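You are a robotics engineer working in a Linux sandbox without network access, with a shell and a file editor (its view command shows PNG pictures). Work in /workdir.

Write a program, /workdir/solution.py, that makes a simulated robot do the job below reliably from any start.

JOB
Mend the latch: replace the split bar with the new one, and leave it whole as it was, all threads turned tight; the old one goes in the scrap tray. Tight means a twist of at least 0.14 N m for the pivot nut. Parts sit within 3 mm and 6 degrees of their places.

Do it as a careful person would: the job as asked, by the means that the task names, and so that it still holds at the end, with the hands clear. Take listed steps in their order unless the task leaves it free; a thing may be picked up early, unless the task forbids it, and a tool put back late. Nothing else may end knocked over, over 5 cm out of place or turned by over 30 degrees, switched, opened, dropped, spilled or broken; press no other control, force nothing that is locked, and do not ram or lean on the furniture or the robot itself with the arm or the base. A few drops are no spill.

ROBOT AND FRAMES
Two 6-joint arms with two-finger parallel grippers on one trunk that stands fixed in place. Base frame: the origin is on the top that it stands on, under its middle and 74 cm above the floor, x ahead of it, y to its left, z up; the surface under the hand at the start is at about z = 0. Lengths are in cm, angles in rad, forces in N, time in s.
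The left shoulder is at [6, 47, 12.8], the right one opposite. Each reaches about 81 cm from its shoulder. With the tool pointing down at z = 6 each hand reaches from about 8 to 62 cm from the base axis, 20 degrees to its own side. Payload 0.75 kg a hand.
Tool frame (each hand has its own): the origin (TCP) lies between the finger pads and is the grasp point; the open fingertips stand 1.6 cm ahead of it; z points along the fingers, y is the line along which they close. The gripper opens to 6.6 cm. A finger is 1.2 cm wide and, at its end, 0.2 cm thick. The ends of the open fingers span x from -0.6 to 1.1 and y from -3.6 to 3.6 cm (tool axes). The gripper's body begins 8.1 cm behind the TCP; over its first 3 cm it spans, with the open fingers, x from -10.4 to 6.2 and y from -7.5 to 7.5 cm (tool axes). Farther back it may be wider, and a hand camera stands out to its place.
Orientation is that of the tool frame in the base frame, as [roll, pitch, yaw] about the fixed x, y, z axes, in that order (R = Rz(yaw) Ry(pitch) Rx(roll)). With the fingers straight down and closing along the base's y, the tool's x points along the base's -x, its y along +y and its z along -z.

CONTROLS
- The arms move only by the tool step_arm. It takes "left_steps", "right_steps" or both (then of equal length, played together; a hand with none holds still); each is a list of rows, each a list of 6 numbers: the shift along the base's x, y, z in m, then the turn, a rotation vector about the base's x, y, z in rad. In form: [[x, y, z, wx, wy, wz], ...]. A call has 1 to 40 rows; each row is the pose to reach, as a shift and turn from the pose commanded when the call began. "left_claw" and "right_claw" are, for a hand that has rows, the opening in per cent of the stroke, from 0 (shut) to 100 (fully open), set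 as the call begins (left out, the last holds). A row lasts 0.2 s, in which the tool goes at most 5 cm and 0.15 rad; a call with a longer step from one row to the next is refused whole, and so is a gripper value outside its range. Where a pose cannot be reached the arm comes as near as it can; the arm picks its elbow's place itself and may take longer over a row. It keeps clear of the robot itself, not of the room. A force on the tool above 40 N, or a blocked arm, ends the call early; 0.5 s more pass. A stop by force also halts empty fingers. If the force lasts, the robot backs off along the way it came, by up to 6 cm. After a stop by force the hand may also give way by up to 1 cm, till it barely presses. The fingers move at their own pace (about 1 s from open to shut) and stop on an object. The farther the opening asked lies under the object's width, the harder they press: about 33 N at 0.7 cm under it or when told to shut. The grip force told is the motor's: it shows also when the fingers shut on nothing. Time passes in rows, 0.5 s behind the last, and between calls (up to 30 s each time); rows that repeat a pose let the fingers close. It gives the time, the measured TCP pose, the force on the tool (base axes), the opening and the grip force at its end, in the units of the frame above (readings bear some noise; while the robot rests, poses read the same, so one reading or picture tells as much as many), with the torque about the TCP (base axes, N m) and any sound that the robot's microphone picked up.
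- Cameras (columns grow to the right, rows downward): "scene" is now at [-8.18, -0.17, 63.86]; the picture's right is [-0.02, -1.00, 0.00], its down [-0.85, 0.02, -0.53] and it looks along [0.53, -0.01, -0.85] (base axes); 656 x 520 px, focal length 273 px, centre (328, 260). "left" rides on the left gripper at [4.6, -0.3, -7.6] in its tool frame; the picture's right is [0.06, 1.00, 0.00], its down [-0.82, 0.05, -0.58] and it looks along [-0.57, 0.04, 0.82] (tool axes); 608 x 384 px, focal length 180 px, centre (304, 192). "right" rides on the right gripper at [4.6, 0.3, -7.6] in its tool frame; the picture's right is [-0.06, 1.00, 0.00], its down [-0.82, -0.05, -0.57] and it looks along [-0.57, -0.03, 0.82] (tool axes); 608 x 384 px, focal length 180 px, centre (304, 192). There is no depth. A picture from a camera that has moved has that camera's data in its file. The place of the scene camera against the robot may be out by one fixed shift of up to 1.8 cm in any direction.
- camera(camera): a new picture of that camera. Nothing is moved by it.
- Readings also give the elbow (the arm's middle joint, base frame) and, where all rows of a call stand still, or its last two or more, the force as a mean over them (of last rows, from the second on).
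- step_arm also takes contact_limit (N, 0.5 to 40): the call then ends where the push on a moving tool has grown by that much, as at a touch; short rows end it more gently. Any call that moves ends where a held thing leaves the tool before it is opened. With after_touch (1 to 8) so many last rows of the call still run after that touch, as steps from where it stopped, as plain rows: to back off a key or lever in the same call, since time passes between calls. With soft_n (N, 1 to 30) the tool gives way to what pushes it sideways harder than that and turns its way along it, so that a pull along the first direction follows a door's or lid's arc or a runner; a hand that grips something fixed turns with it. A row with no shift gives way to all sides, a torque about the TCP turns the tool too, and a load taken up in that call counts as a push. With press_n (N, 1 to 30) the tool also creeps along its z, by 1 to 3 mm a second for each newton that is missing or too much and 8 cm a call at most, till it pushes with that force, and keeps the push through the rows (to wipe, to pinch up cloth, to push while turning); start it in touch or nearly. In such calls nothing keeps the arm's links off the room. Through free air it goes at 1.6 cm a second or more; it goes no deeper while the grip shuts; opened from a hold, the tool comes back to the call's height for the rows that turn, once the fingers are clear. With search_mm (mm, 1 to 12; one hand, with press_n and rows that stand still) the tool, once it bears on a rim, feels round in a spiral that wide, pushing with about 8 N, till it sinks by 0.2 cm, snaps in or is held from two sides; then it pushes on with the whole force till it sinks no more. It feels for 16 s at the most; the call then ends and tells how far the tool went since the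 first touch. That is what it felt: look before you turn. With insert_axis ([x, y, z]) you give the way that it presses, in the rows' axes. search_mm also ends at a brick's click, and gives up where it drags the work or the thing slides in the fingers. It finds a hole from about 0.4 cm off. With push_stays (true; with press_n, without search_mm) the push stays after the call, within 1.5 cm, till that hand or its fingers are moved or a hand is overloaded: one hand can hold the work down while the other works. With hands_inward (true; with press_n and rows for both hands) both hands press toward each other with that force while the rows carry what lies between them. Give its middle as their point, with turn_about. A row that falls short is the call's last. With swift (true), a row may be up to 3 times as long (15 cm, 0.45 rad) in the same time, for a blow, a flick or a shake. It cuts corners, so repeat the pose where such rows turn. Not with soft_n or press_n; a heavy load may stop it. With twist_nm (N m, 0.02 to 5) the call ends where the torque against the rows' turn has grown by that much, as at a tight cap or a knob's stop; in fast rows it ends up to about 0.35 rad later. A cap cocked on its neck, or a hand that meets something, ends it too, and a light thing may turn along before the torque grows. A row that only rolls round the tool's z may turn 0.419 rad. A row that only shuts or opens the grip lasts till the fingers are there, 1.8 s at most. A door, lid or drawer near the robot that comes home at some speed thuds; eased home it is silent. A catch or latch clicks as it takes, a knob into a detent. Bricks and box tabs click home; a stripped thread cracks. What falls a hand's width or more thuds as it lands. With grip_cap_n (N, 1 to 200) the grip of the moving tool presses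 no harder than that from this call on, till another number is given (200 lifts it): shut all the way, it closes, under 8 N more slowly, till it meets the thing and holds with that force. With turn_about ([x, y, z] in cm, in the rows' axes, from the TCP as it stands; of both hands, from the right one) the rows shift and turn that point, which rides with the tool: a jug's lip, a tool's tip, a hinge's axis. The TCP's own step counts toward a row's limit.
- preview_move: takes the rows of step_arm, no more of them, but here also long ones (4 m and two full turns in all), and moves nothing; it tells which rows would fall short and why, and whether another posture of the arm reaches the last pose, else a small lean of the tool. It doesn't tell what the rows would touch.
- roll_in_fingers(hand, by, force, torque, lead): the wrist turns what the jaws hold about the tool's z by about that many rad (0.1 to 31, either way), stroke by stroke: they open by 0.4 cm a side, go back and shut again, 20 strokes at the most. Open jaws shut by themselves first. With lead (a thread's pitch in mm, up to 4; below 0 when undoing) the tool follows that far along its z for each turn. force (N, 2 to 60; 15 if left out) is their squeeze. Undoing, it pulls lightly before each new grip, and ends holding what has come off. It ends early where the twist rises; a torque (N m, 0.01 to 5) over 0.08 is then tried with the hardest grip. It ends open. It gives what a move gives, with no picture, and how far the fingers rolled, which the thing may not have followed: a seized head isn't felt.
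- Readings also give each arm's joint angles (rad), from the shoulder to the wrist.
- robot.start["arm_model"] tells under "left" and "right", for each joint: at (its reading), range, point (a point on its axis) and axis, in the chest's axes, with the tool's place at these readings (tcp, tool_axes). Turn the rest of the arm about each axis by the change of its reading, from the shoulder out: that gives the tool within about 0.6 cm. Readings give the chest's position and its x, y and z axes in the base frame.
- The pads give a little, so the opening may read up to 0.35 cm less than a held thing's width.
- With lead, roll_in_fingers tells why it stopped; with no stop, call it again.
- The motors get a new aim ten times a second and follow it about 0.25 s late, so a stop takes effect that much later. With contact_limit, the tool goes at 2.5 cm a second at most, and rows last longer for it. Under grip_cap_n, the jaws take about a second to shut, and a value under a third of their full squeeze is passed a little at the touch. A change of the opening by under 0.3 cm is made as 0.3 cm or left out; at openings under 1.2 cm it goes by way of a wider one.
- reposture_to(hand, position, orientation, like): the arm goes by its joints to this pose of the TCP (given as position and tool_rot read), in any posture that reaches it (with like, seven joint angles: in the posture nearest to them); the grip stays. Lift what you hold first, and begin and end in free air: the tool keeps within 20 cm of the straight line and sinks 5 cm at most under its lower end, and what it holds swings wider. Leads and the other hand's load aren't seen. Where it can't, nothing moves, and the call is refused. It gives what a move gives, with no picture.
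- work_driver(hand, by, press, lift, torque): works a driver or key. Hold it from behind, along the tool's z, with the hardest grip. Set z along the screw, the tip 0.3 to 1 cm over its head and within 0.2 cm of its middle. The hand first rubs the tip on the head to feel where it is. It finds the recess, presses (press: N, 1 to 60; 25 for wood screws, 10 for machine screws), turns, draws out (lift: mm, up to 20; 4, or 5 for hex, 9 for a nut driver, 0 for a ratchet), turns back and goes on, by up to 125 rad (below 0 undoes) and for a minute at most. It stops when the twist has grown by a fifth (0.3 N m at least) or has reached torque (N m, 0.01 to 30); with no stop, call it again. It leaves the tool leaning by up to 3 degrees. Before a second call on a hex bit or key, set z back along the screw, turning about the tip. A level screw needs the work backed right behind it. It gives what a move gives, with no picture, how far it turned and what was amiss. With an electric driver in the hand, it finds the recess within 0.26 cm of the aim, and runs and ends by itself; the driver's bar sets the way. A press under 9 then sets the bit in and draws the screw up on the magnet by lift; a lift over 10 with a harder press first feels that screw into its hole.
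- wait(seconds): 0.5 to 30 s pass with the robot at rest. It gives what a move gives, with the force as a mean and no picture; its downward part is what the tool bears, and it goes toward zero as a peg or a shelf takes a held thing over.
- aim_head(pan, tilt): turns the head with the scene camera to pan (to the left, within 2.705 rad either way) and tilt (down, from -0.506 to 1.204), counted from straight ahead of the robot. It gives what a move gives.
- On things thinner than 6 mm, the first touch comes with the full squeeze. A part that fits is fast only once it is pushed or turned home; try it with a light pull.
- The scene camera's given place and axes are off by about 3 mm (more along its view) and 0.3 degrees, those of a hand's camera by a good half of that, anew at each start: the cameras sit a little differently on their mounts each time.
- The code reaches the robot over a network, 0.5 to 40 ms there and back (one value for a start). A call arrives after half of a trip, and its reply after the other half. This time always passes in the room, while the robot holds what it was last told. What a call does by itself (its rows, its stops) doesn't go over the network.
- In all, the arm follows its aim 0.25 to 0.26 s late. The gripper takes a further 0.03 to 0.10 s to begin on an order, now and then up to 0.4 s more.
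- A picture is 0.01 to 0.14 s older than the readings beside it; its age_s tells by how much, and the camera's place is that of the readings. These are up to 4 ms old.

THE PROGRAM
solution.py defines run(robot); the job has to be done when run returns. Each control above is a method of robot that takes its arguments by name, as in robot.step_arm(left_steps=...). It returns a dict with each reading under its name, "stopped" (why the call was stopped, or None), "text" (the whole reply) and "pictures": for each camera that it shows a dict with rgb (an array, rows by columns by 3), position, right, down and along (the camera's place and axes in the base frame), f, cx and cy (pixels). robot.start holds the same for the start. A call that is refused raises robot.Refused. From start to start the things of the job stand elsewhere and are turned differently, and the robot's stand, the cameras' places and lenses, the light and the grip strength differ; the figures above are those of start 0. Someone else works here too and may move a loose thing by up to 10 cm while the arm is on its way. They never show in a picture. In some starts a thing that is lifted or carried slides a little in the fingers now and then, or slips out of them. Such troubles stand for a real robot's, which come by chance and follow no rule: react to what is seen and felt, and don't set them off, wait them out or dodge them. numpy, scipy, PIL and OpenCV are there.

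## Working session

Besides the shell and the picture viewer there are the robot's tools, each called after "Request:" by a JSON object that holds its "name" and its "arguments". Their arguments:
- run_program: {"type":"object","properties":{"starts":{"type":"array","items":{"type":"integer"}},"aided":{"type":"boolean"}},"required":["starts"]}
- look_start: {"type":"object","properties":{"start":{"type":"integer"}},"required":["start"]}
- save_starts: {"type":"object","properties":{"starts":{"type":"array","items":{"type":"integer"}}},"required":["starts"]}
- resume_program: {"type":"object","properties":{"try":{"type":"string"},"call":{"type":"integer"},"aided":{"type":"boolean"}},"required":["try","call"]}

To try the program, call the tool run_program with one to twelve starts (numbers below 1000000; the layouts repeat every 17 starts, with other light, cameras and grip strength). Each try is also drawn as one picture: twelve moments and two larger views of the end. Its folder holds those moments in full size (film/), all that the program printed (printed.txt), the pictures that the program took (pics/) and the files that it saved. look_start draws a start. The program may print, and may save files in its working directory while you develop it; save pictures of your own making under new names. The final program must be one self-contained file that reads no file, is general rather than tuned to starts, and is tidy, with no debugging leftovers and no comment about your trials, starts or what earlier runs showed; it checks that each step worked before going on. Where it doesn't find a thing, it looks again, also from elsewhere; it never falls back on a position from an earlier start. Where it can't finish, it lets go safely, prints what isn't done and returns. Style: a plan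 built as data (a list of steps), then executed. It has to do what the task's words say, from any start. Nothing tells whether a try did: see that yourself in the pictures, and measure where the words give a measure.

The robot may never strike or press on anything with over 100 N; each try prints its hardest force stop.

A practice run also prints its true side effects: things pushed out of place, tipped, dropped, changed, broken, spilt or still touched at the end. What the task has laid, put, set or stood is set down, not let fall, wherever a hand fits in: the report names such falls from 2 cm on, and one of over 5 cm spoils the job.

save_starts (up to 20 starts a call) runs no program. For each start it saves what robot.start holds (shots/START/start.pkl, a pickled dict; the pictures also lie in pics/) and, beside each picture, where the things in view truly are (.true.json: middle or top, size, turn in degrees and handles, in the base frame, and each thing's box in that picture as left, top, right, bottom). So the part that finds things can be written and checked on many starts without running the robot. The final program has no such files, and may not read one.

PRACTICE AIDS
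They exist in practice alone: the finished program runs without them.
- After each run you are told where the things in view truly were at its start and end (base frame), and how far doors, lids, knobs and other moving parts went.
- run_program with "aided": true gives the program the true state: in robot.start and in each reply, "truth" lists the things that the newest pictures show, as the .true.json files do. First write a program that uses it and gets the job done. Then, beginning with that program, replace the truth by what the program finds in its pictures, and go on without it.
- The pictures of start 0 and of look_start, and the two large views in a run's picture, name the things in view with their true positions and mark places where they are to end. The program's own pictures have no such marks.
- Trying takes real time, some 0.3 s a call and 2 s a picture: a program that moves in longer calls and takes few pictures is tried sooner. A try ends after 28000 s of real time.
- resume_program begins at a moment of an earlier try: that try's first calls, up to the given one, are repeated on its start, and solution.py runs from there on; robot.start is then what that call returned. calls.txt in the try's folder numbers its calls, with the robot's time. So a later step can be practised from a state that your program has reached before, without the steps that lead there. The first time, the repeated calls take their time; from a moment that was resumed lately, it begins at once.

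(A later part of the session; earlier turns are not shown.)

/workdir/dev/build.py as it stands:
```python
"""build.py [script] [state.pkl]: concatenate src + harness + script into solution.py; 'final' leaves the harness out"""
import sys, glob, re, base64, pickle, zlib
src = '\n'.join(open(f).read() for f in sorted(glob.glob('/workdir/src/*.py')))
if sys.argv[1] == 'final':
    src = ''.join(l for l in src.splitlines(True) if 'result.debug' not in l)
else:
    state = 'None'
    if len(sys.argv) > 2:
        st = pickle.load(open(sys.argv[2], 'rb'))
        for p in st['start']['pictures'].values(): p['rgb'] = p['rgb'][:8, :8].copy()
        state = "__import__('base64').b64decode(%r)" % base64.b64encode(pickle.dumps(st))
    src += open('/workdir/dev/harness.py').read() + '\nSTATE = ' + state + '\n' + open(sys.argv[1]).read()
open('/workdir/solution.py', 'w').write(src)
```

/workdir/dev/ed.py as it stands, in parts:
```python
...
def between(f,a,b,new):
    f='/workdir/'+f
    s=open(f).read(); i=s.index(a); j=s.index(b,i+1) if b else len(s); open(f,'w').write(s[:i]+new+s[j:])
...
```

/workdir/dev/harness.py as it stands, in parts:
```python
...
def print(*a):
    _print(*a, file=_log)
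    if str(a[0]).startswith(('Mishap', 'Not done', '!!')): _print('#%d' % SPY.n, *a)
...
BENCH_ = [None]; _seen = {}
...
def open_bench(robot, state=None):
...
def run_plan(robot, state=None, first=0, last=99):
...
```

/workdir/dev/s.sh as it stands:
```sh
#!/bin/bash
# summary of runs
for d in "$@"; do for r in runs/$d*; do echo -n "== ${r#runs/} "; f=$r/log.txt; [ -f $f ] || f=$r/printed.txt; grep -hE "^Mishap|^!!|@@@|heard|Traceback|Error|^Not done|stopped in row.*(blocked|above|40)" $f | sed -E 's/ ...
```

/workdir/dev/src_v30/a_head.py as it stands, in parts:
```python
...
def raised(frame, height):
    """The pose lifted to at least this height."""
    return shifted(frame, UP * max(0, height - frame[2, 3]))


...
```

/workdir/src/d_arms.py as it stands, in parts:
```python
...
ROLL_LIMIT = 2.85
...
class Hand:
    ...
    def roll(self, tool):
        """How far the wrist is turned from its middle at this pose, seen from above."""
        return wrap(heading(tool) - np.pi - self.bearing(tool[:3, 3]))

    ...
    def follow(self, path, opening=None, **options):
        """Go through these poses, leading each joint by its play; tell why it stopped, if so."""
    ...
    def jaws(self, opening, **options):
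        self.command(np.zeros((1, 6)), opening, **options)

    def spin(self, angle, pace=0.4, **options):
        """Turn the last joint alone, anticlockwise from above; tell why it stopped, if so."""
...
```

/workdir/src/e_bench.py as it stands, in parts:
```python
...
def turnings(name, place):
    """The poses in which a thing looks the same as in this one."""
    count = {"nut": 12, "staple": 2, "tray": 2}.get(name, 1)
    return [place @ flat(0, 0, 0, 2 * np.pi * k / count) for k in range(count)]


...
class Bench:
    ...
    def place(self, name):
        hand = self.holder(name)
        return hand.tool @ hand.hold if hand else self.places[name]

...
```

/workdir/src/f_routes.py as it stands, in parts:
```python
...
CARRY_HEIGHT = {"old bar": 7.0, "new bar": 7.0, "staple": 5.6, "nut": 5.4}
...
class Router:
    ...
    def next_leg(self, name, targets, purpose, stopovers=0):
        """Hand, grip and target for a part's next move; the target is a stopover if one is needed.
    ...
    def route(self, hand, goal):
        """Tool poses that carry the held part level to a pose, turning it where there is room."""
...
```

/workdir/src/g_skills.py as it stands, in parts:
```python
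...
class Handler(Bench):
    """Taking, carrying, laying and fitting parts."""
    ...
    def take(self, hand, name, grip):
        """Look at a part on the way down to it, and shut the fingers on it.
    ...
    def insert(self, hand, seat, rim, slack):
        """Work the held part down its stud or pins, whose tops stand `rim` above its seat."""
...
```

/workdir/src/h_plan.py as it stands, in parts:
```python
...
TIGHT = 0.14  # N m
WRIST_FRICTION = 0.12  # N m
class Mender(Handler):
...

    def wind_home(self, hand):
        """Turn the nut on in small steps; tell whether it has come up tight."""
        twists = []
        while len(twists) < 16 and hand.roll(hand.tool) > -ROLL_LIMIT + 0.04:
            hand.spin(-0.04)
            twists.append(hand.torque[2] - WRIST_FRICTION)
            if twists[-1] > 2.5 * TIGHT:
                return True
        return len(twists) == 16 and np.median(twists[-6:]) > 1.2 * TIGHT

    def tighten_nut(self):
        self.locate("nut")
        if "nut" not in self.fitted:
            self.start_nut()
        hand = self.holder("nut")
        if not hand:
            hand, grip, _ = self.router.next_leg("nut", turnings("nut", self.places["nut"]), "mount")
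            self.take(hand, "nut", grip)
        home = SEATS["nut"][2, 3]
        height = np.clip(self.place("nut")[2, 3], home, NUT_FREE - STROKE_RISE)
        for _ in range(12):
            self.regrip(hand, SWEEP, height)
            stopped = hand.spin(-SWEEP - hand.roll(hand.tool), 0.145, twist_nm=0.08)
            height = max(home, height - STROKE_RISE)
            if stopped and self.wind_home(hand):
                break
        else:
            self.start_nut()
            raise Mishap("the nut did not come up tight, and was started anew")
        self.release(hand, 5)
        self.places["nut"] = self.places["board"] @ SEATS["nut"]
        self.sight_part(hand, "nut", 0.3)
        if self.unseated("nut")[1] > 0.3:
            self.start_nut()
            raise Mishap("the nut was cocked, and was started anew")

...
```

Request:
{"name": "run_program", "arguments": {"starts": [51,52,53,54,55,56,57,58,59,60,61,62]}}

```text
start 51: the program ran to its end; ended at 623 s after 345 calls; force stops 0; side effects: none; picture: runs/031_start51/film.png
truly, at the start (base frame, cm): new bar middle [30.8, -11.5, 2.0], turned -176.0 degrees; latch staple middle [38.3, 2.0, 3.6], turned -90.0 degrees; latch keeper middle [34.9, -6.6, 3.6], turned -90.0 degrees; pivot nut middle [37.7, 18.0, 4.9], turned -90.0 degrees; split bar middle [37.7, 6.0, 4.2], turned -90.0 degrees; latch scrap top [36.7, -22.0, 0.4], turned -90.0 degrees; scrap tray middle [36.7, -22.0, 1.5], turned -90.0 degrees; latch leaflet middle [59.9, 11.9, 13.3], turned -89.0 degrees; front shoe middle [24.4, 47.1, 2.5], turned -90.0 degrees; shoe spring middle [26.3, 52.9, 1.4], turned -90.0 degrees
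truly, at the end (base frame, cm): new bar middle [37.7, 6.0, 4.2], turned -90.0 degrees; latch staple middle [38.3, 2.0, 3.6], turned -90.0 degrees; latch keeper middle [34.9, -6.6, 3.6], turned -90.0 degrees; pivot nut middle [37.7, 18.0, 4.9], turned 157.0 degrees; split bar middle [36.3, -21.9, 2.4], turned 180.0 degrees; latch scrap top [36.7, -21.9, 0.4], turned -90.0 degrees; front shoe middle [24.4, 47.1, 2.5], turned -90.0 degrees; shoe spring middle [22.5, 52.9, 1.4], turned -90.0 degrees; shoe spring middle [26.3, 52.9, 1.4], turned -90.0 degrees; scrap tray middle [36.7, -21.9, 1.5], turned -90.0 degrees
Done: find the latch, the tray and the new bar
Done: unscrew the pivot nut and lay it aside
Done: pull the staple off and lay it aside
Done: lay the split bar in the scrap tray
Done: set the new bar on the stud
Done: press the staple back on
Done: close the latch
Done: start the pivot nut on its thread
Done: turn the pivot nut tight
Done: look the work over and take the hands clear

start 52: the program ran to its end; ended at 601 s after 332 calls; force stops 0; side effects: none; picture: runs/031_start52/film.png
truly, at the start (base frame, cm): new bar middle [14.8, 13.3, 2.0], turned 68.0 degrees; latch staple middle [38.3, 2.0, 3.6], turned -90.0 degrees; latch keeper middle [35.0, -6.6, 3.6], turned -90.0 degrees; pivot nut middle [37.7, 18.0, 4.9], turned -90.0 degrees; split bar middle [37.7, 6.0, 4.2], turned -90.0 degrees; latch scrap top [36.7, -22.0, 0.4], turned -90.0 degrees; scrap tray middle [36.7, -22.0, 1.5], turned -90.0 degrees; latch leaflet middle [58.7, 12.2, 13.3], turned -90.0 degrees; front shoe middle [24.4, 47.1, 2.5], turned -90.0 degrees; shoe spring middle [26.3, 52.9, 1.4], turned -90.0 degrees
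truly, at the end (base frame, cm): new bar middle [37.7, 6.0, 4.2], turned -90.0 degrees; latch staple middle [38.3, 2.0, 3.6], turned -90.0 degrees; latch keeper middle [35.0, -6.6, 3.6], turned -90.0 degrees; pivot nut middle [37.7, 18.0, 4.9], turned -173.0 degrees; split bar middle [36.8, -22.1, 2.4], turned 180.0 degrees; latch scrap top [36.7, -22.0, 0.4], turned -90.0 degrees; front shoe middle [24.4, 47.1, 2.5], turned -90.0 degrees; shoe spring middle [22.5, 52.9, 1.4], turned -90.0 degrees; shoe spring middle [26.3, 52.9, 1.4], turned -90.0 degrees; scrap tray middle [36.7, -22.0, 1.5], turned -90.0 degrees
Done: find the latch, the tray and the new bar
Done: unscrew the pivot nut and lay it aside
Done: pull the staple off and lay it aside
Done: lay the split bar in the scrap tray
Done: set the new bar on the stud
Done: press the staple back on
Done: close the latch
Mishap: the nut does not catch its thread
Done: start the pivot nut on its thread
Done: turn the pivot nut tight
Done: look the work over and take the hands clear

start 53: the program ran to its end; ended at 633 s after 340 calls; force stops 0; side effects: none; picture: runs/031_start53/film.png
truly, at the start (base frame, cm): new bar middle [24.6, 13.2, 2.0], turned 88.0 degrees; latch staple middle [38.3, 2.0, 3.6], turned -90.0 degrees; latch keeper middle [34.9, -6.6, 3.6], turned -90.0 degrees; pivot nut middle [37.7, 18.0, 4.9], turned -90.0 degrees; split bar middle [37.7, 6.0, 4.2], turned -90.0 degrees; latch scrap top [36.7, -22.0, 0.4], turned -90.0 degrees; scrap tray middle [36.7, -22.0, 1.5], turned -90.0 degrees; latch leaflet middle [57.9, 17.4, 13.3], turned -92.0 degrees; front shoe middle [24.4, 47.1, 2.5], turned -90.0 degrees; shoe spring middle [26.3, 52.9, 1.4],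 turned -90.0 degrees; shoe spring middle [22.5, 52.9, 1.4], turned -90.0 degrees
truly, at the end (base frame, cm): new bar middle [37.6, 6.1, 4.2], turned -90.0 degrees; latch staple middle [38.3, 2.0, 3.6], turned -90.0 degrees; latch keeper middle [34.9, -6.6, 3.6], turned -90.0 degrees; pivot nut middle [37.7, 18.0, 4.9], turned 142.0 degrees; split bar middle [36.8, -22.2, 2.4], turned -179.0 degrees; latch scrap top [36.7, -22.0, 0.4], turned -90.0 degrees; front shoe middle [24.4, 47.1, 2.5], turned -90.0 degrees; shoe spring middle [22.5, 52.9, 1.4], turned -90.0 degrees; scrap tray middle [36.7, -22.0, 1.5], turned -90.0 degrees; latch leaflet middle [57.9, 17.4, 13.3], turned -92.0 degrees
Done: find the latch, the tray and the new bar
Done: unscrew the pivot nut and lay it aside
Done: pull the staple off and lay it aside
Done: lay the split bar in the scrap tray
Done: set the new bar on the stud
Done: press the staple back on
Done: close the latch
Done: start the pivot nut on its thread
Done: turn the pivot nut tight
Done: look the work over and take the hands clear

start 54: the program ran to its end; ended at 579 s after 314 calls; force stops 0; side effects: none; picture: runs/031_start54/film.png
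truly, at the start (base frame, cm): new bar middle [16.0, -16.4, 2.0], turned 48.0 degrees; latch staple middle [38.3, -18.0, 3.6], turned -90.0 degrees; latch keeper middle [35.0, -26.6, 3.6], turned -90.0 degrees; pivot nut middle [37.7, -2.0, 4.9], turned -90.0 degrees; split bar middle [37.7, -14.0, 4.2], turned -90.0 degrees; latch scrap top [36.7, -42.0, 0.4], turned -90.0 degrees; scrap tray middle [36.7, -42.0, 1.5], turned -90.0 degrees; drum clamp plate middle [24.4, 54.8, 2.2], turned -90.0 degrees; setting plate middle [24.4, 60.0, 2.1], turned -90.0 degrees; shoe spring middle [26.3, 32.9, 1.4], turned -90.0 degrees; shoe spring middle [22.5, 32.9, 1.4], turned -90.0 degrees; front shoe middle [24.4, 27.1, 2.5], turned -90.0 degrees
truly, at the end (base frame, cm): new bar middle [37.7, -13.9, 4.2], turned -90.0 degrees; latch staple middle [38.3, -18.0, 3.6], turned -90.0 degrees; latch keeper middle [35.0, -26.6, 3.6], turned -90.0 degrees; pivot nut middle [37.7, -2.0, 4.9], turned -130.0 degrees; split bar middle [36.7, -41.6, 2.4], turned 0.0 degrees; latch scrap top [36.7, -41.9, 0.4], turned -90.0 degrees; front shoe middle [24.4, 27.1, 2.5], turned -90.0 degrees; shoe spring middle [22.5, 32.9, 1.4], turned -90.0 degrees; shoe spring middle [26.3, 32.9, 1.4], turned -90.0 degrees; scrap tray middle [36.7, -41.9, 1.5], turned -90.0 degrees; drum clamp plate middle [24.4, 54.8, 2.2], turned -90.0 degrees; setting plate middle [24.4, 60.0, 2.1], turned -90.0 degrees
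Done: find the latch, the tray and the new bar
Done: unscrew the pivot nut and lay it aside
Done: pull the staple off and lay it aside
Done: lay the split bar in the scrap tray
Done: set the new bar on the stud
Done: press the staple back on
Done: close the latch
Done: start the pivot nut on its thread
Done: turn the pivot nut tight
Done: look the work over and take the hands clear

start 55: the program ran to its end; ended at 591 s after 326 calls; force stops 0; side effects: none; picture: runs/031_start55/film.png
truly, at the start (base frame, cm): new bar middle [16.2, 6.2, 2.0], turned -85.0 degrees; latch staple middle [38.3, 2.0, 3.6], turned -90.0 degrees; latch keeper middle [35.0, -6.6, 3.6], turned -90.0 degrees; pivot nut middle [37.7, 18.0, 4.9], turned -90.0 degrees; split bar middle [37.7, 6.0, 4.2], turned -90.0 degrees; latch scrap top [36.7, -22.0, 0.4], turned -90.0 degrees; scrap tray middle [36.7, -22.0, 1.5], turned -90.0 degrees; latch leaflet middle [57.7, 20.0, 13.3], turned -86.0 degrees; front shoe middle [24.4, 47.1, 2.5], turned -90.0 degrees
truly, at the end (base frame, cm): new bar middle [37.7, 6.0, 4.2], turned -90.0 degrees; latch staple middle [38.3, 2.0, 3.6], turned -90.0 degrees; latch keeper middle [35.0, -6.6, 3.6], turned -90.0 degrees; pivot nut middle [37.7, 18.0, 4.9], turned 140.0 degrees; split bar middle [36.8, -21.9, 2.4], turned -180.0 degrees; latch scrap top [36.7, -22.0, 0.4], turned -90.0 degrees; front shoe middle [24.4, 47.1, 2.5], turned -90.0 degrees; shoe spring middle [22.5, 52.9, 1.4], turned -90.0 degrees; shoe spring middle [26.3, 52.9, 1.4], turned -90.0 degrees; scrap tray middle [36.7, -22.0, 1.5], turned -90.0 degrees; latch leaflet middle [57.7, 20.0, 13.3], turned -86.0 degrees
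Done: find the latch, the tray and the new bar
Done: unscrew the pivot nut and lay it aside
Done: pull the staple off and lay it aside
Done: lay the split bar in the scrap tray
Done: set the new bar on the stud
Done: press the staple back on
Done: close the latch
Done: start the pivot nut on its thread
Done: turn the pivot nut tight
Done: look the work over and take the hands clear

start 56: the program ran to its end; ended at 626 s after 345 calls; force stops 0; side effects: none; picture: runs/031_start56/film.png
truly, at the start (base frame, cm): new bar middle [17.2, -0.2, 2.0], turned -75.0 degrees; latch staple middle [38.3, 2.0, 3.6], turned -90.0 degrees; latch keeper middle [35.0, -6.6, 3.6], turned -90.0 degrees; pivot nut middle [37.7, 18.0, 4.9], turned -90.0 degrees; split bar middle [37.7, 6.0, 4.2], turned -90.0 degrees; latch scrap top [36.7, -22.0, 0.4], turned -90.0 degrees; scrap tray middle [36.7, -22.0, 1.5], turned -90.0 degrees; latch leaflet middle [58.0, 7.2, 13.3], turned -85.0 degrees; front shoe middle [24.4, 47.1, 2.5], turned -90.0 degrees; shoe spring middle [26.3, 52.9, 1.4], turned -90.0 degrees; shoe spring middle [22.5, 52.9, 1.4], turned -90.0 degrees
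truly, at the end (base frame, cm): new bar middle [37.7, 6.0, 4.2], turned -90.0 degrees; latch staple middle [38.3, 2.0, 3.6], turned -90.0 degrees; latch keeper middle [35.0, -6.6, 3.6], turned -90.0 degrees; pivot nut middle [37.7, 18.0, 4.9], turned 148.0 degrees; split bar middle [36.5, -22.2, 2.4], turned 180.0 degrees; latch scrap top [36.7, -22.0, 0.4], turned -90.0 degrees; front shoe middle [24.4, 47.1, 2.5], turned -90.0 degrees; shoe spring middle [26.3, 52.9, 1.4], turned -90.0 degrees; shoe spring middle [22.5, 52.9, 1.4], turned -90.0 degrees; scrap tray middle [36.7, -22.0, 1.5], turned -90.0 degrees
Done: find the latch, the tray and the new bar
Done: unscrew the pivot nut and lay it aside
Done: pull the staple off and lay it aside
Done: lay the split bar in the scrap tray
Done: set the new bar on the stud
Done: press the staple back on
Done: close the latch
Done: start the pivot nut on its thread
Done: turn the pivot nut tight
Done: look the work over and take the hands clear

start 57: the program ran to its end; ended at 617 s after 326 calls; force stops 0; side effects: none; picture: runs/031_start57/film.png
truly, at the start (base frame, cm): new bar middle [12.6, -20.9, 2.0], turned -32.0 degrees; latch staple middle [38.3, -18.0, 3.6], turned -90.0 degrees; latch keeper middle [35.0, -26.6, 3.6], turned -90.0 degrees; pivot nut middle [37.7, -2.0, 4.9], turned -90.0 degrees; split bar middle [37.7, -14.0, 4.2], turned -90.0 degrees; latch scrap top [36.7, -42.0, 0.4], turned -90.0 degrees; drum clamp plate middle [24.4, 54.8, 2.2], turned -90.0 degrees; shoe spring middle [26.3, 32.9, 1.4], turned -90.0 degrees; setting plate middle [24.4, 60.0, 2.1], turned -90.0 degrees; shoe spring middle [22.5, 32.9, 1.4], turned -90.0 degrees; front shoe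 middle [24.4, 27.1, 2.5], turned -90.0 degrees; scrap tray middle [36.7, -42.0, 1.5], turned -90.0 degrees
truly, at the end (base frame, cm): new bar middle [37.7, -14.0, 4.2], turned -90.0 degrees; latch staple middle [38.3, -18.0, 3.6], turned -90.0 degrees; latch keeper middle [35.0, -26.6, 3.6], turned -90.0 degrees; pivot nut middle [37.7, -2.0, 4.9], turned -127.0 degrees; split bar middle [36.7, -41.6, 2.4], turned 1.0 degrees; latch scrap top [36.7, -42.0, 0.4], turned -90.0 degrees; front shoe middle [24.4, 27.1, 2.5], turned -90.0 degrees; shoe spring middle [22.5, 32.9, 1.4], turned -90.0 degrees; shoe spring middle [26.3, 32.9, 1.4], turned -90.0 degrees; scrap tray middle [36.7, -42.0, 1.5], turned -90.0 degrees; drum clamp plate middle [24.4, 54.8, 2.2], turned -90.0 degrees; setting plate middle [24.4, 60.0, 2.1], turned -90.0 degrees
Done: find the latch, the tray and the new bar
Done: unscrew the pivot nut and lay it aside
Done: pull the staple off and lay it aside
Done: lay the split bar in the scrap tray
Done: set the new bar on the stud
Done: press the staple back on
Done: close the latch
Done: start the pivot nut on its thread
Done: turn the pivot nut tight
Done: look the work over and take the hands clear

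start 58: the program ran to its end; ended at 596 s after 341 calls; force stops 0; side effects: none; picture: runs/031_start58/film.png
truly, at the start (base frame, cm): new bar middle [21.7, 11.0, 2.0], turned 92.0 degrees; latch staple middle [38.3, 2.0, 3.6], turned -90.0 degrees; latch keeper middle [34.9, -6.6, 3.6], turned -90.0 degrees; pivot nut middle [37.7, 18.0, 4.9], turned -90.0 degrees; split bar middle [37.7, 6.0, 4.2], turned -90.0 degrees; latch scrap top [36.7, -22.0, 0.4], turned -90.0 degrees; latch leaflet middle [59.0, 11.0, 13.3], turned -89.0 degrees; scrap tray middle [36.7, -22.0, 1.5], turned -90.0 degrees; front shoe middle [24.4, 47.1, 2.5], turned -90.0 degrees; shoe spring middle [26.3, 52.9, 1.4], turned -90.0 degrees; shoe spring middle [22.5, 52.9, 1.4], turned -90.0 degrees
truly, at the end (base frame, cm): new bar middle [37.7, 6.0, 4.2], turned -90.0 degrees; latch staple middle [38.3, 2.0, 3.6], turned -90.0 degrees; latch keeper middle [34.9, -6.6, 3.6], turned -90.0 degrees; pivot nut middle [37.7, 18.0, 4.9], turned 153.0 degrees; split bar middle [36.8, -22.0, 2.4], turned -180.0 degrees; latch scrap top [36.7, -22.0, 0.4], turned -90.0 degrees; front shoe middle [24.4, 47.1, 2.5], turned -90.0 degrees; shoe spring middle [22.5, 52.9, 1.4], turned -90.0 degrees; shoe spring middle [26.3, 52.9, 1.4], turned -90.0 degrees; scrap tray middle [36.7, -22.0, 1.5], turned -90.0 degrees
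Done: find the latch, the tray and the new bar
Done: unscrew the pivot nut and lay it aside
Mishap: the staple slipped out of the left hand
Done: pull the staple off and lay it aside
Done: lay the split bar in the scrap tray
Done: set the new bar on the stud
Done: press the staple back on
Done: close the latch
Done: start the pivot nut on its thread
Done: turn the pivot nut tight
Done: look the work over and take the hands clear

start 59: the program ran to its end; ended at 741 s after 383 calls; force stops 0; side effects: none; picture: runs/031_start59/film.png
truly, at the start (base frame, cm): new bar middle [19.8, -2.2, 2.0], turned -67.0 degrees; latch staple middle [38.3, -13.0, 3.6], turned -90.0 degrees; latch keeper middle [34.9, -21.6, 3.6], turned -90.0 degrees; pivot nut middle [37.7, 3.0, 4.9], turned -90.0 degrees; split bar middle [37.7, -9.0, 4.2], turned -90.0 degrees; latch scrap top [36.7, -37.0, 0.4], turned -90.0 degrees; scrap tray middle [36.7, -37.0, 1.5], turned -90.0 degrees; latch leaflet middle [58.9, -1.4, 13.3], turned -91.0 degrees; front shoe middle [24.4, 32.1, 2.5], turned -90.0 degrees; shoe spring middle [26.3, 37.9, 1.4], turned -90.0 degrees; shoe spring middle [22.5, 37.9, 1.4], turned -90.0 degrees
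truly, at the end (base frame, cm): new bar middle [37.7, -8.9, 4.2], turned -90.0 degrees; latch staple middle [38.3, -13.0, 3.6], turned -90.0 degrees; latch keeper middle [34.9, -21.6, 3.6], turned -90.0 degrees; pivot nut middle [37.7, 3.0, 4.9], turned -63.0 degrees; split bar middle [37.0, -37.1, 2.4], turned 180.0 degrees; latch scrap top [36.7, -37.0, 0.4], turned -90.0 degrees; front shoe middle [24.4, 32.1, 2.5], turned -90.0 degrees; shoe spring middle [22.5, 37.9, 1.4], turned -90.0 degrees; shoe spring middle [26.3, 37.9, 1.4], turned -90.0 degrees; scrap tray middle [36.7, -37.0, 1.5], turned -90.0 degrees; drum clamp plate middle [24.4, 59.8, 2.2], turned -90.0 degrees; setting plate middle [24.4, 65.0, 2.1], turned -90.0 degrees
Done: find the latch, the tray and the new bar
Done: unscrew the pivot nut and lay it aside
Done: pull the staple off and lay it aside
Done: lay the split bar in the scrap tray
Mishap: the new bar slipped out of the left hand
Mishap: the new bar is not where it was
Done: set the new bar on the stud
Done: press the staple back on
Done: close the latch
Mishap: the nut slipped out of the left hand
Done: start the pivot nut on its thread
Done: turn the pivot nut tight
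Done: look the work over and take the hands clear

start 60: the program ran to its end; ended at 654 s after 360 calls; force stops 0; side effects: none; picture: runs/031_start60/film.png
truly, at the start (base frame, cm): new bar middle [22.4, -12.0, 2.0], turned -2.0 degrees; latch staple middle [38.3, 2.0, 3.6], turned -90.0 degrees; latch keeper middle [34.9, -6.6, 3.6], turned -90.0 degrees; pivot nut middle [37.7, 18.0, 4.9], turned -90.0 degrees; split bar middle [37.7, 6.0, 4.2], turned -90.0 degrees; latch scrap top [36.7, -22.0, 0.4], turned -90.0 degrees; scrap tray middle [36.7, -22.0, 1.5], turned -90.0 degrees; latch leaflet middle [59.1, 13.0, 13.3], turned -92.0 degrees; front shoe middle [24.4, 47.1, 2.5], turned -90.0 degrees
truly, at the end (base frame, cm): new bar middle [37.7, 6.1, 4.2], turned -90.0 degrees; latch staple middle [38.3, 2.0, 3.6], turned -90.0 degrees; latch keeper middle [34.9, -6.6, 3.6], turned -90.0 degrees; pivot nut middle [37.7, 18.0, 4.9], turned 144.0 degrees; split bar middle [37.4, -22.3, 2.4], turned 180.0 degrees; latch scrap top [36.7, -22.0, 0.4], turned -90.0 degrees; front shoe middle [24.4, 47.1, 2.5], turned -90.0 degrees; scrap tray middle [36.7, -22.0, 1.5], turned -90.0 degrees
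Done: find the latch, the tray and the new bar
Done: unscrew the pivot nut and lay it aside
Done: pull the staple off and lay it aside
Done: lay the split bar in the scrap tray
Mishap: the new bar has moved
Done: set the new bar on the stud
Done: press the staple back on
Done: close the latch
Done: start the pivot nut on its thread
Done: turn the pivot nut tight
Done: look the work over and take the hands clear

start 61: the program ran to its end; ended at 732 s after 381 calls; force stops 0; side effects: none; picture: runs/031_start61/film.png
truly, at the start (base frame, cm): new bar middle [16.6, -9.9, 2.0], turned -56.0 degrees; latch staple middle [38.3, -13.0, 3.6], turned -90.0 degrees; latch keeper middle [35.0, -21.6, 3.6], turned -90.0 degrees; pivot nut middle [37.7, 3.0, 4.9], turned -90.0 degrees; split bar middle [37.7, -9.0, 4.2], turned -90.0 degrees; latch scrap top [36.7, -37.0, 0.4], turned -90.0 degrees; scrap tray middle [36.7, -37.0, 1.5], turned -90.0 degrees; shoe spring middle [26.3, 37.9, 1.4], turned -90.0 degrees; front shoe middle [24.4, 32.1, 2.5], turned -90.0 degrees; drum clamp plate middle [24.4, 59.8, 2.2], turned -90.0 degrees; shoe spring middle [22.5, 37.9, 1.4], turned -90.0 degrees; setting plate middle [24.4, 65.0, 2.1], turned -90.0 degrees; latch leaflet middle [61.8, -8.7, 13.3], turned -91.0 degrees
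truly, at the end (base frame, cm): new bar middle [37.7, -9.0, 4.2], turned -90.0 degrees; latch staple middle [38.3, -13.0, 3.6], turned -90.0 degrees; latch keeper middle [35.0, -21.6, 3.6], turned -90.0 degrees; pivot nut middle [37.7, 3.0, 4.9], turned 123.0 degrees; split bar middle [37.2, -37.1, 2.4], turned -180.0 degrees; latch scrap top [36.7, -37.0, 0.4], turned -90.0 degrees; front shoe middle [24.4, 32.1, 2.5], turned -90.0 degrees; shoe spring middle [22.5, 37.9, 1.4], turned -90.0 degrees; shoe spring middle [26.3, 37.9, 1.4], turned -90.0 degrees; scrap tray middle [36.7, -37.0, 1.5], turned -90.0 degrees; drum clamp plate middle [24.4, 59.8, 2.2], turned -90.0 degrees; setting plate middle [24.4, 65.0, 2.1], turned -90.0 degrees
Done: find the latch, the tray and the new bar
Done: unscrew the pivot nut and lay it aside
Done: pull the staple off and lay it aside
Mishap: the old bar has moved
Done: lay the split bar in the scrap tray
Done: set the new bar on the stud
Done: press the staple back on
Done: close the latch
Done: start the pivot nut on its thread
Done: turn the pivot nut tight
Done: look the work over and take the hands clear

start 62: the program ran to its end; ended at 567 s after 320 calls; force stops 0; side effects: none; picture: runs/031_start62/film.png
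truly, at the start (base frame, cm): new bar middle [34.3, 25.3, 2.0], turned 1.0 degrees; latch staple middle [38.3, 2.0, 3.6], turned -90.0 degrees; latch keeper middle [34.9, -6.6, 3.6], turned -90.0 degrees; pivot nut middle [37.7, 18.0, 4.9], turned -90.0 degrees; split bar middle [37.7, 6.0, 4.2], turned -90.0 degrees; latch scrap top [35.2, -15.7, 0.4], turned 93.0 degrees; scrap tray middle [35.2, -15.7, 1.5], turned 93.0 degrees; front shoe middle [24.4, 47.1, 2.5], turned -90.0 degrees; latch leaflet middle [62.5, 6.9, 13.3], turned -87.0 degrees; shoe spring middle [26.3, 52.9, 1.4], turned -90.0 degrees; shoe spring middle [22.5, 52.9, 1.4], turned -90.0 degrees
truly, at the end (base frame, cm): new bar middle [37.7, 6.1, 4.2], turned -90.0 degrees; latch staple middle [38.3, 2.0, 3.6], turned -90.0 degrees; latch keeper middle [34.9, -6.6, 3.6], turned -90.0 degrees; pivot nut middle [37.7, 18.0, 4.9], turned 141.0 degrees; split bar middle [35.4, -15.6, 2.4], turned -177.0 degrees; latch scrap top [35.2, -15.7, 0.4], turned 93.0 degrees; front shoe middle [24.4, 47.1, 2.5], turned -90.0 degrees; shoe spring middle [22.5, 52.9, 1.4], turned -90.0 degrees; shoe spring middle [26.3, 52.9, 1.4], turned -90.0 degrees; scrap tray middle [35.2, -15.7, 1.5], turned 93.0 degrees
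Done: find the latch, the tray and the new bar
Done: unscrew the pivot nut and lay it aside
Done: pull the staple off and lay it aside
Done: lay the split bar in the scrap tray
Done: set the new bar on the stud
Done: press the staple back on
Done: close the latch
Done: start the pivot nut on its thread
Done: turn the pivot nut tight
Done: look the work over and take the hands clear
```

View /workdir/runs/031_start59/film.png

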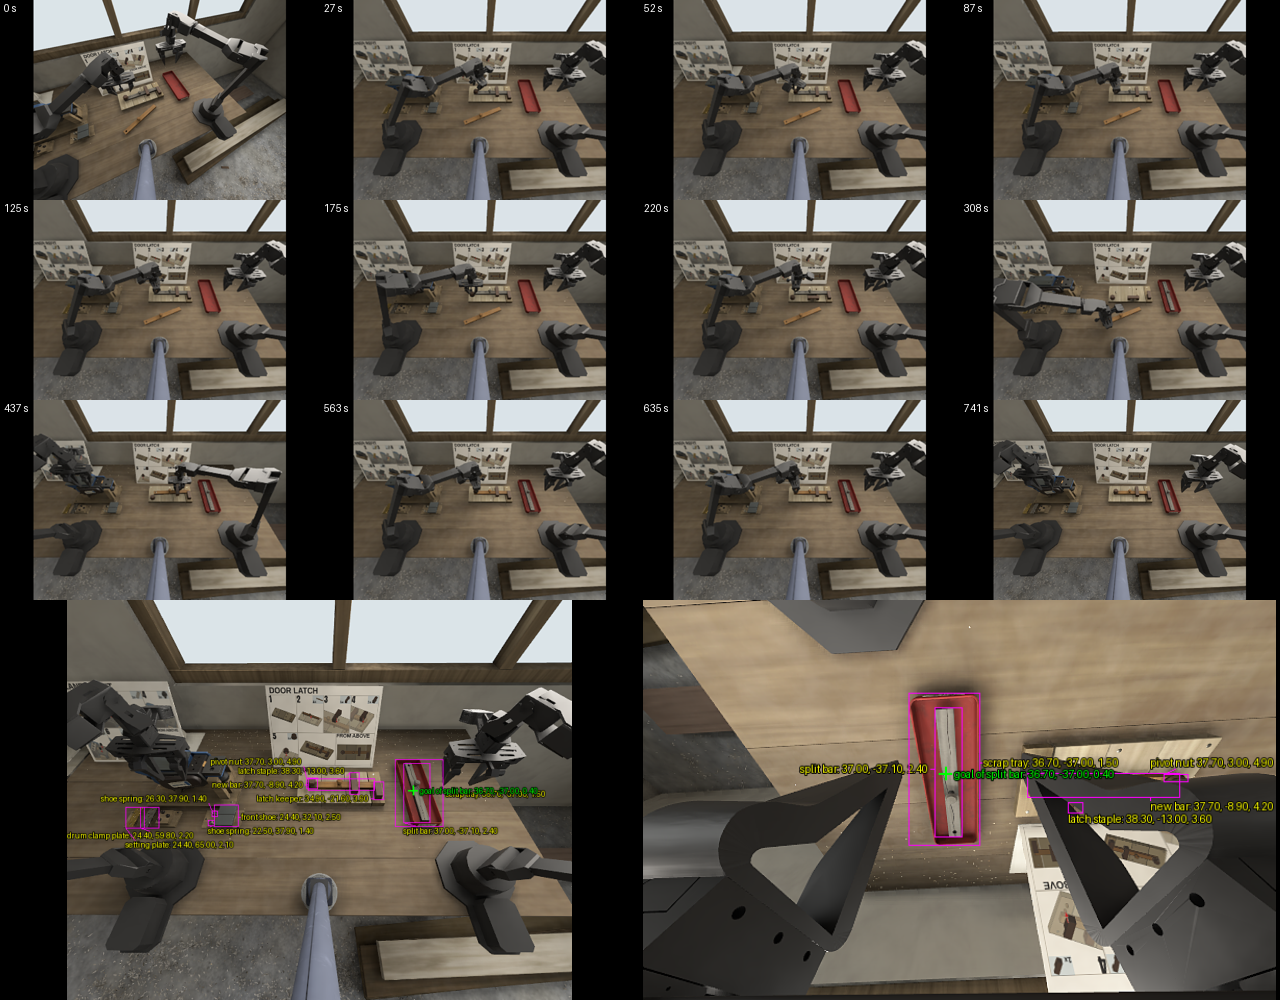

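```bash
cd /workdir; cp solution.py dev/final_v31.py; ls runs/031_start59 runs/031_start59/film; tail -32 runs/031_start59/calls.txt | cut -c1-200; cat runs/031_start59/printed.txt | tail -5
```

```text
runs/031_start59:
calls.txt
film
film.png
pics
printed.txt
solution.py

runs/031_start59/film:
00_0s.png
01_27s.png
02_52s.png
03_87s.png
04_125s.png
05_175s.png
06_220s.png
07_308s.png
08_437s.png
09_563s.png
10_635s.png
11_741s.png
352 673.3 s step_arm
353 676.6 s step_arm
354 679.0 s step_arm
355 681.3 s step_arm
356 682.4 s step_arm
357 695.0 s step_arm
358 696.0 s step_arm
359 696.9 s step_arm
360 700.2 s step_arm
361 702.6 s step_arm
362 704.9 s step_arm
363 706.0 s step_arm
364 716.4 s step_arm
365 717.1 s step_arm
366 717.9 s step_arm
367 718.6 s step_arm
368 719.3 s step_arm
369 720.0 s step_arm
370 720.8 s step_arm
371 721.6 s step_arm
372 722.3 s step_arm
373 723.5 s step_arm
374 724.8 s step_arm
375 724.8 s camera
376 731.2 s step_arm
377 732.1 s step_arm
378 735.4 s step_arm
379 735.5 s camera
380 735.8 s camera
381 736.7 s camera
382 737.1 s camera
383 740.6 s step_arm
Done: close the latch
Mishap: the nut slipped out of the left hand
Done: start the pivot nut on its thread
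Done: turn the pivot nut tight
Done: look the work over and take the hands clear
```

```bash
cd /workdir && python3 - <<'EOF'
import re,glob
for f in sorted(glob.glob('runs/030*/log.txt')):
    t=open(f).read(); a=t.index('@@@ step 7'); b=t.index('@@@ step 8')
    L=[l for l in t[a:b].split('\n') if re.match(r'#\d+ [lr] ',l)]
    k=max(i for i,l in enumerate(L) if 'twist_nm' in l)
    tz=lambda l: re.search(r' T \[([^]]*)\]',l).group(1).split(',')[2].strip()
    print(f[5:17],'free sweeps:',[tz(l) for l in L[:k] if 'twist_nm' in l][-3:],'| last:',[tz(l) for l in L[k:]])
EOF
grep -c crack runs/030*/log.txt | tr '\n' ' '
```

```text
030_start20/ free sweeps: ['0.12', '0.12', '0.12'] | last: ['-0.24', '0.24', '0.3', '0.3', '0.34', '0.3', '0.31', '0.3', '0.34', '0.17', '0.29', '0.34', '0.38', '0.37', '0.46', '0.57', '0.03', '0.08']
030_start32/ free sweeps: ['0.08', '0.06', '0.1'] | last: ['-0.3', '0.32', '0.33', '0.31', '0.29', '0.34', '0.31', '0.3', '0.42', '0.38', '0.19', '0.36', '0.53', '0.07', '-0.06']
030_start37/ free sweeps: ['0.14', '0.13', '0.12'] | last: ['-0.24', '0.21', '0.27', '0.3', '0.28', '0.29', '0.34', '0.27', '0.26', '0.31', '0.14', '0.31', '0.37', '0.35', '0.37', '0.34', '0.57', '0.08', '0.1']
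030_start40/ free sweeps: ['0.09', '0.1', '0.14'] | last: ['-0.26', '0.26', '0.28', '0.3', '0.17', '0.27', '0.31', '0.26', '0.19', '0.16', '0.28', '0.34', '0.32', '0.36', '0.33', '0.52', '-0.01', '0.08']
030_start41/ free sweeps: ['0.01', '0.08', '0.08'] | last: ['-0.32', '0.3', '0.31', '0.31', '0.37', '0.36', '0.37', '0.41', '0.43', '0.43', '0.47', '0.46', '0.34', '0.48', '-0.02', '0.04']
030_start42/ free sweeps: ['0.13', '0.09', '0.13'] | last: ['-0.28', '0.31', '0.33', '0.33', '0.34', '0.35', '0.47', '0.39', '0.37', '0.27', '0.36', '0.49', '0.1', '-0.05']
030_start43/ free sweeps: ['0.09', '0.07', '0.05'] | last: ['-0.31', '0.32', '0.31', '0.32', '0.32', '0.35', '0.29', '0.3', '0.26', '0.3', '0.37', '0.34', '0.32', '0.16', '0.4', '0.4', '0.51', '0.02', '-0.05']
030_start44/ free sweeps: ['0.11', '0.07', '0.14'] | last: ['-0.23', '0.24', '0.21', '0.24', '0.24', '0.3', '0.33', '0.31', '0.33', '0.36', '0.36', '0.41', '0.34', '0.39', '0.39', '0.29', '0.5', '0.03', '0.06']
030_start45/ free sweeps: ['0.07', '0.14', '0.1'] | last: ['-0.26', '0.29', '0.28', '0.29', '0.29', '0.3', '0.29', '0.27', '0.36', '0.31', '0.29', '0.33', '0.29', '0.26', '0.17', '0.3', '0.44', '0.08', '-0.06']
030_start46/ free sweeps: ['0.07', '0.12', '0.06'] | last: ['-0.18', '0.2', '0.25', '0.23', '0.23', '0.3', '0.25', '0.29', '0.32', '0.3', '0.39', '0.32', '0.39', '0.36', '0.39', '0.42', '0.24', '-0.02', '0.09']
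030_start47/ free sweeps: ['0.08', '0.12', '0.13'] | last: ['-0.34', '0.32', '0.32', '0.34', '0.3', '0.33', '0.32', '0.33', '0.33', '0.35', '0.42', '0.15', '0.35', '0.49', '0.07', '-0.05']
030_start50/ free sweeps: ['0.1', '0.14', '0.1'] | last: ['-0.24', '0.24', '0.28', '0.32', '0.35', '0.37', '0.32', '0.33', '0.43', '0.37', '0.32', '0.41', '0.41', '0.2', '0.41', '0.67', '0.08', '0.09']
runs/030_start20/log.txt:0 runs/030_start32/log.txt:0 runs/030_start37/log.txt:0 runs/030_start40/log.txt:0 runs/030_start41/log.txt:0 runs/030_start42/log.txt:0 runs/030_start43/log.txt:0 runs/030_start44/log.txt:0 runs/030_start45/log.txt:0 runs/030_start46/log.txt:0 runs/030_start47/log.txt:0 runs/030_start50/log.txt:0 
```

```bash
cd /workdir && dev/s.sh 030_start45; ls runs/030_start45/state_*; cat > dev/undo.py <<'EOF'
def run(robot):
    b = open_bench(robot, STATE); BENCH_[0] = b
    hand, grip, _ = b.router.next_leg("nut", turnings("nut", b.places["nut"]), "mount")
    b.take(hand, "nut", grip)
    out = []
    for i in range(45):
        hand.spin(0.03); out.append((round(float(hand.angles[5]), 2), float(hand.torque[2])))
    _print(out)
EOF
n=$(ls runs/030_start45/state_* | tail -2 | head -1); echo $n; python3 dev/build.py dev/undo.py $n
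```

```text
== 030_start45 [0 #8] [1 #87] #94 pop' [2 #103] [3 #146] [4 #185] #218 snap' [5 #222] [6 #236] [7 #265] [8 #328] [9 #334] 
runs/030_start45/state_008.pkl
runs/030_start45/state_087.pkl
runs/030_start45/state_103.pkl
runs/030_start45/state_146.pkl
runs/030_start45/state_185.pkl
runs/030_start45/state_222.pkl
runs/030_start45/state_236.pkl
runs/030_start45/state_265.pkl
runs/030_start45/state_328.pkl
runs/030_start45/state_334.pkl
runs/030_start45/state_328.pkl
```

Request:
{"name": "resume_program", "arguments": {"try": "030_start45", "call": 328, "aided": true}}

```text
start 45: the program ran to its end; ended at 649 s after 56 calls; force stops 0; side effects: latch nut is still touched; picture: runs/032_start45/film.png
truly, at the start (base frame, cm): new bar middle [34.3, 25.3, 2.0], turned 1.0 degrees; latch staple middle [38.3, 2.0, 3.6], turned -90.0 degrees; latch keeper middle [35.0, -6.6, 3.6], turned -90.0 degrees; pivot nut middle [37.7, 18.0, 4.9], turned -90.0 degrees; split bar middle [37.7, 6.0, 4.2], turned -90.0 degrees; latch scrap top [35.2, -15.7, 0.4], turned 93.0 degrees; scrap tray middle [35.2, -15.7, 1.5], turned 93.0 degrees; front shoe middle [24.4, 47.1, 2.5], turned -90.0 degrees; latch leaflet middle [62.5, 7.0, 13.3], turned -87.0 degrees; shoe spring middle [26.3, 52.9, 1.4], turned -90.0 degrees
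truly, at the end (base frame, cm): new bar middle [37.8, 6.1, 4.2], turned -90.0 degrees; latch staple middle [38.3, 2.0, 3.6], turned -90.0 degrees; latch keeper middle [35.0, -6.6, 3.6], turned -90.0 degrees; pivot nut middle [37.7, 18.0, 4.9], turned -133.0 degrees; split bar middle [35.3, -15.8, 2.4], turned -177.0 degrees; latch scrap top [35.2, -15.7, 0.4], turned 93.0 degrees; latch leaflet middle [62.5, 7.0, 13.3], turned -87.0 degrees; front shoe middle [24.4, 47.1, 2.5], turned -90.0 degrees; scrap tray middle [35.2, -15.7, 1.5], turned 93.0 degrees; shoe spring middle [22.5, 52.9, 1.4], turned -90.0 degrees
[(0.07, -0.21), (0.1, -0.3), (0.13, -0.36), (0.16, -0.3), (0.19, -0.34), (0.22, -0.32), (0.25, -0.3), (0.28, -0.31), (0.31, -0.3), (0.34, -0.26), (0.37, -0.25), (0.41, -0.23), (0.44, -0.21), (0.47, -0.21), (0.5, -0.2), (0.53, -0.2), (0.56, -0.17), (0.59, -0.12), (0.62, -0.14), (0.65, -0.13), (0.68, -0.11), (0.71, -0.14), (0.74, -0.1), (0.77, -0.14), (0.81, -0.11), (0.84, -0.08), (0.86, -0.12), (0.89, -0.14), (0.92, -0.15), (0.95, -0.11), (0.99, -0.14), (1.01, -0.11), (1.05, -0.12), (1.08, -0.13), (1.1, -0.12), (1.13, -0.13), (1.16, -0.12), (1.2, -0.16), (1.22, -0.15), (1.26, -0.12), (1.28, -0.14), (1.32, -0.17), (1.35, -0.09), (1.37, -0.11), (1.41, -0.17)]
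```

```bash
cd /workdir && grep -h -B1 "slipped" runs/024_start18/log.txt runs/024_start6/log.txt runs/024_start8/log.txt runs/028_start13/log.txt runs/028_start24/log.txt runs/030_start44/log.txt | sed -E 's/ +/ /g; s/ r \[[^]]*\]//; s/ T \[[^]]*\]//' | cut -c1-260; grep -h "camera" runs/030_start45/log.txt | tail -1 | cut -c1-300
```

```text
#18 l t32 7x[ 0. 0. 0. -0.09 0.1 2.79] p [36.81, 15.17, 6.08] F [1.1, -0.5, 0.8] w 0.0 ['stopped in row 7 (left hand): the held thing left the tool; the commanded pose is now the measured one']
Mishap: the nut slipped out of the left hand
--
#77 r t125 5x[0. 0. 0. 0. 0. 0.] {'press_n': 4, 'insert_axis': [0, 0, 1]} p [37.93, -1.9, 7.48] F [-2.3, -3.6, -0.3] w 0.0 ['stopped in row 4 (right hand): the held thing left the tool; the commanded pose is now the measured one']
Mishap: the nut slipped out of the right hand
--
#123 r t194 33x[ -6.01 -32.78 3.88 -0.04 0.04 1.52] p [36.34, -13.8, 8.59] F [0.2, 0.4, 1.4] w 0.0 ['stops so far: 1, the hardest at 40 N', 'stopped in row 7 (right hand): the held thing left the tool; the commanded pose is now the measured one']
Mishap: the old bar slipped out of the right hand
--
#165 l t286 28x[26.72 12.94 -0.1 -0.05 -0.09 -2.32] p [12.5, 10.44, 9.99] F [-1.5, 2.4, -0.5] w 0.0 ['stopped in row 10 (left hand): the held thing left the tool; the commanded pose is now the measured one']
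Mishap: the new bar slipped out of the left hand
--
#160 l t305 3x[ 4.04 0.04 -1.05 -0.04 -0.03 -0.22] p [38.02, 17.8, 10.77] F [0.2, -0.2, 0.5] w 0.0 ['stopped in row 3 (left hand): the held thing left the tool; the commanded pose is now the measured one']
Mishap: the new bar slipped out of the left hand
--
#151 r t292 14x[ 0.09 0.17 8.35 0.01 -0.01 0. ] {'contact_limit': 20} p [22.3, -0.32, 5.44] F [0.7, 1.7, 0.5] w 0.0 ['stopped in row 8 (right hand): the held thing left the tool; the commanded pose is now the measured one']
Mishap: the old bar slipped out of the right hand
#333 camera left new bar[37.8, 6.1, 4.2] y-90.0 t0 staple[38.3, 2.0, 3.6] y-90.0 t0 nut[37.7, 18.0, 4.9] y154.0 t0 split bar[35.3, -15.8, 2.4] y-177.0 t0 tray[35.2, -15.7, 1.5] y93.0 t0
```

```bash
cd /workdir && python3 - <<'EOF'
import sys; sys.path.insert(0,'/workdir/dev'); from ed import *
between(H,'    def wind_home','    def tighten_nut','''    def wind_home(self, hand):
        """Turn the nut on in small steps; tell the twist with which it came up tight, if it did."""
        twists = []
        while len(twists) < 16 and hand.roll(hand.tool) > -ROLL_LIMIT + 0.04:
            hand.spin(-0.04)
            twists.append(hand.torque[2] - WRIST_FRICTION)
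            if twists[-1] > 2.5 * TIGHT:
                return twists[-1]
        if len(twists) == 16 and np.median(twists[-6:]) > 1.2 * TIGHT:
            return max(twists)
        return None

''')
sub(H,'''            if stopped and self.wind_home(hand):
                break
''','''            twist = stopped and self.wind_home(hand)
            if twist:
                print(f"The pivot nut took a twist of {twist:.2f} N m.")
                break
''')
EOF
cat > dev/drops.py <<'EOF'
WHAT = ('nut', 'staple')
_carry = Handler.carry
_done = set()
def carry(self, hand, target):
    name = hand.held
    key = (name, 'new bar' in self.fitted)
    if name in WHAT and key not in _done:
        _done.add(key)
        path = self.router.route(hand, raised(target, CARRY_HEIGHT[name]))
        k = RNG.integers(0, len(path))
        hand.follow(path[:k + 1])
        print('!! test drop of', name, 'at', self.place(name)[:3, 3])
        hand.follow(path[k + 1:k + 4] or [hand.tool], opening=hand.width + 0.9)
        hand.jaws(0)
    _carry(self, hand, target)
Handler.carry = carry
def run(robot):
    global RNG
    RNG = np.random.default_rng(int(robot.start['pictures']['scene']['rgb'].sum()))
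    run_plan(robot, STATE)
EOF
python3 dev/build.py dev/drops.py
```

```text
(no output)
```

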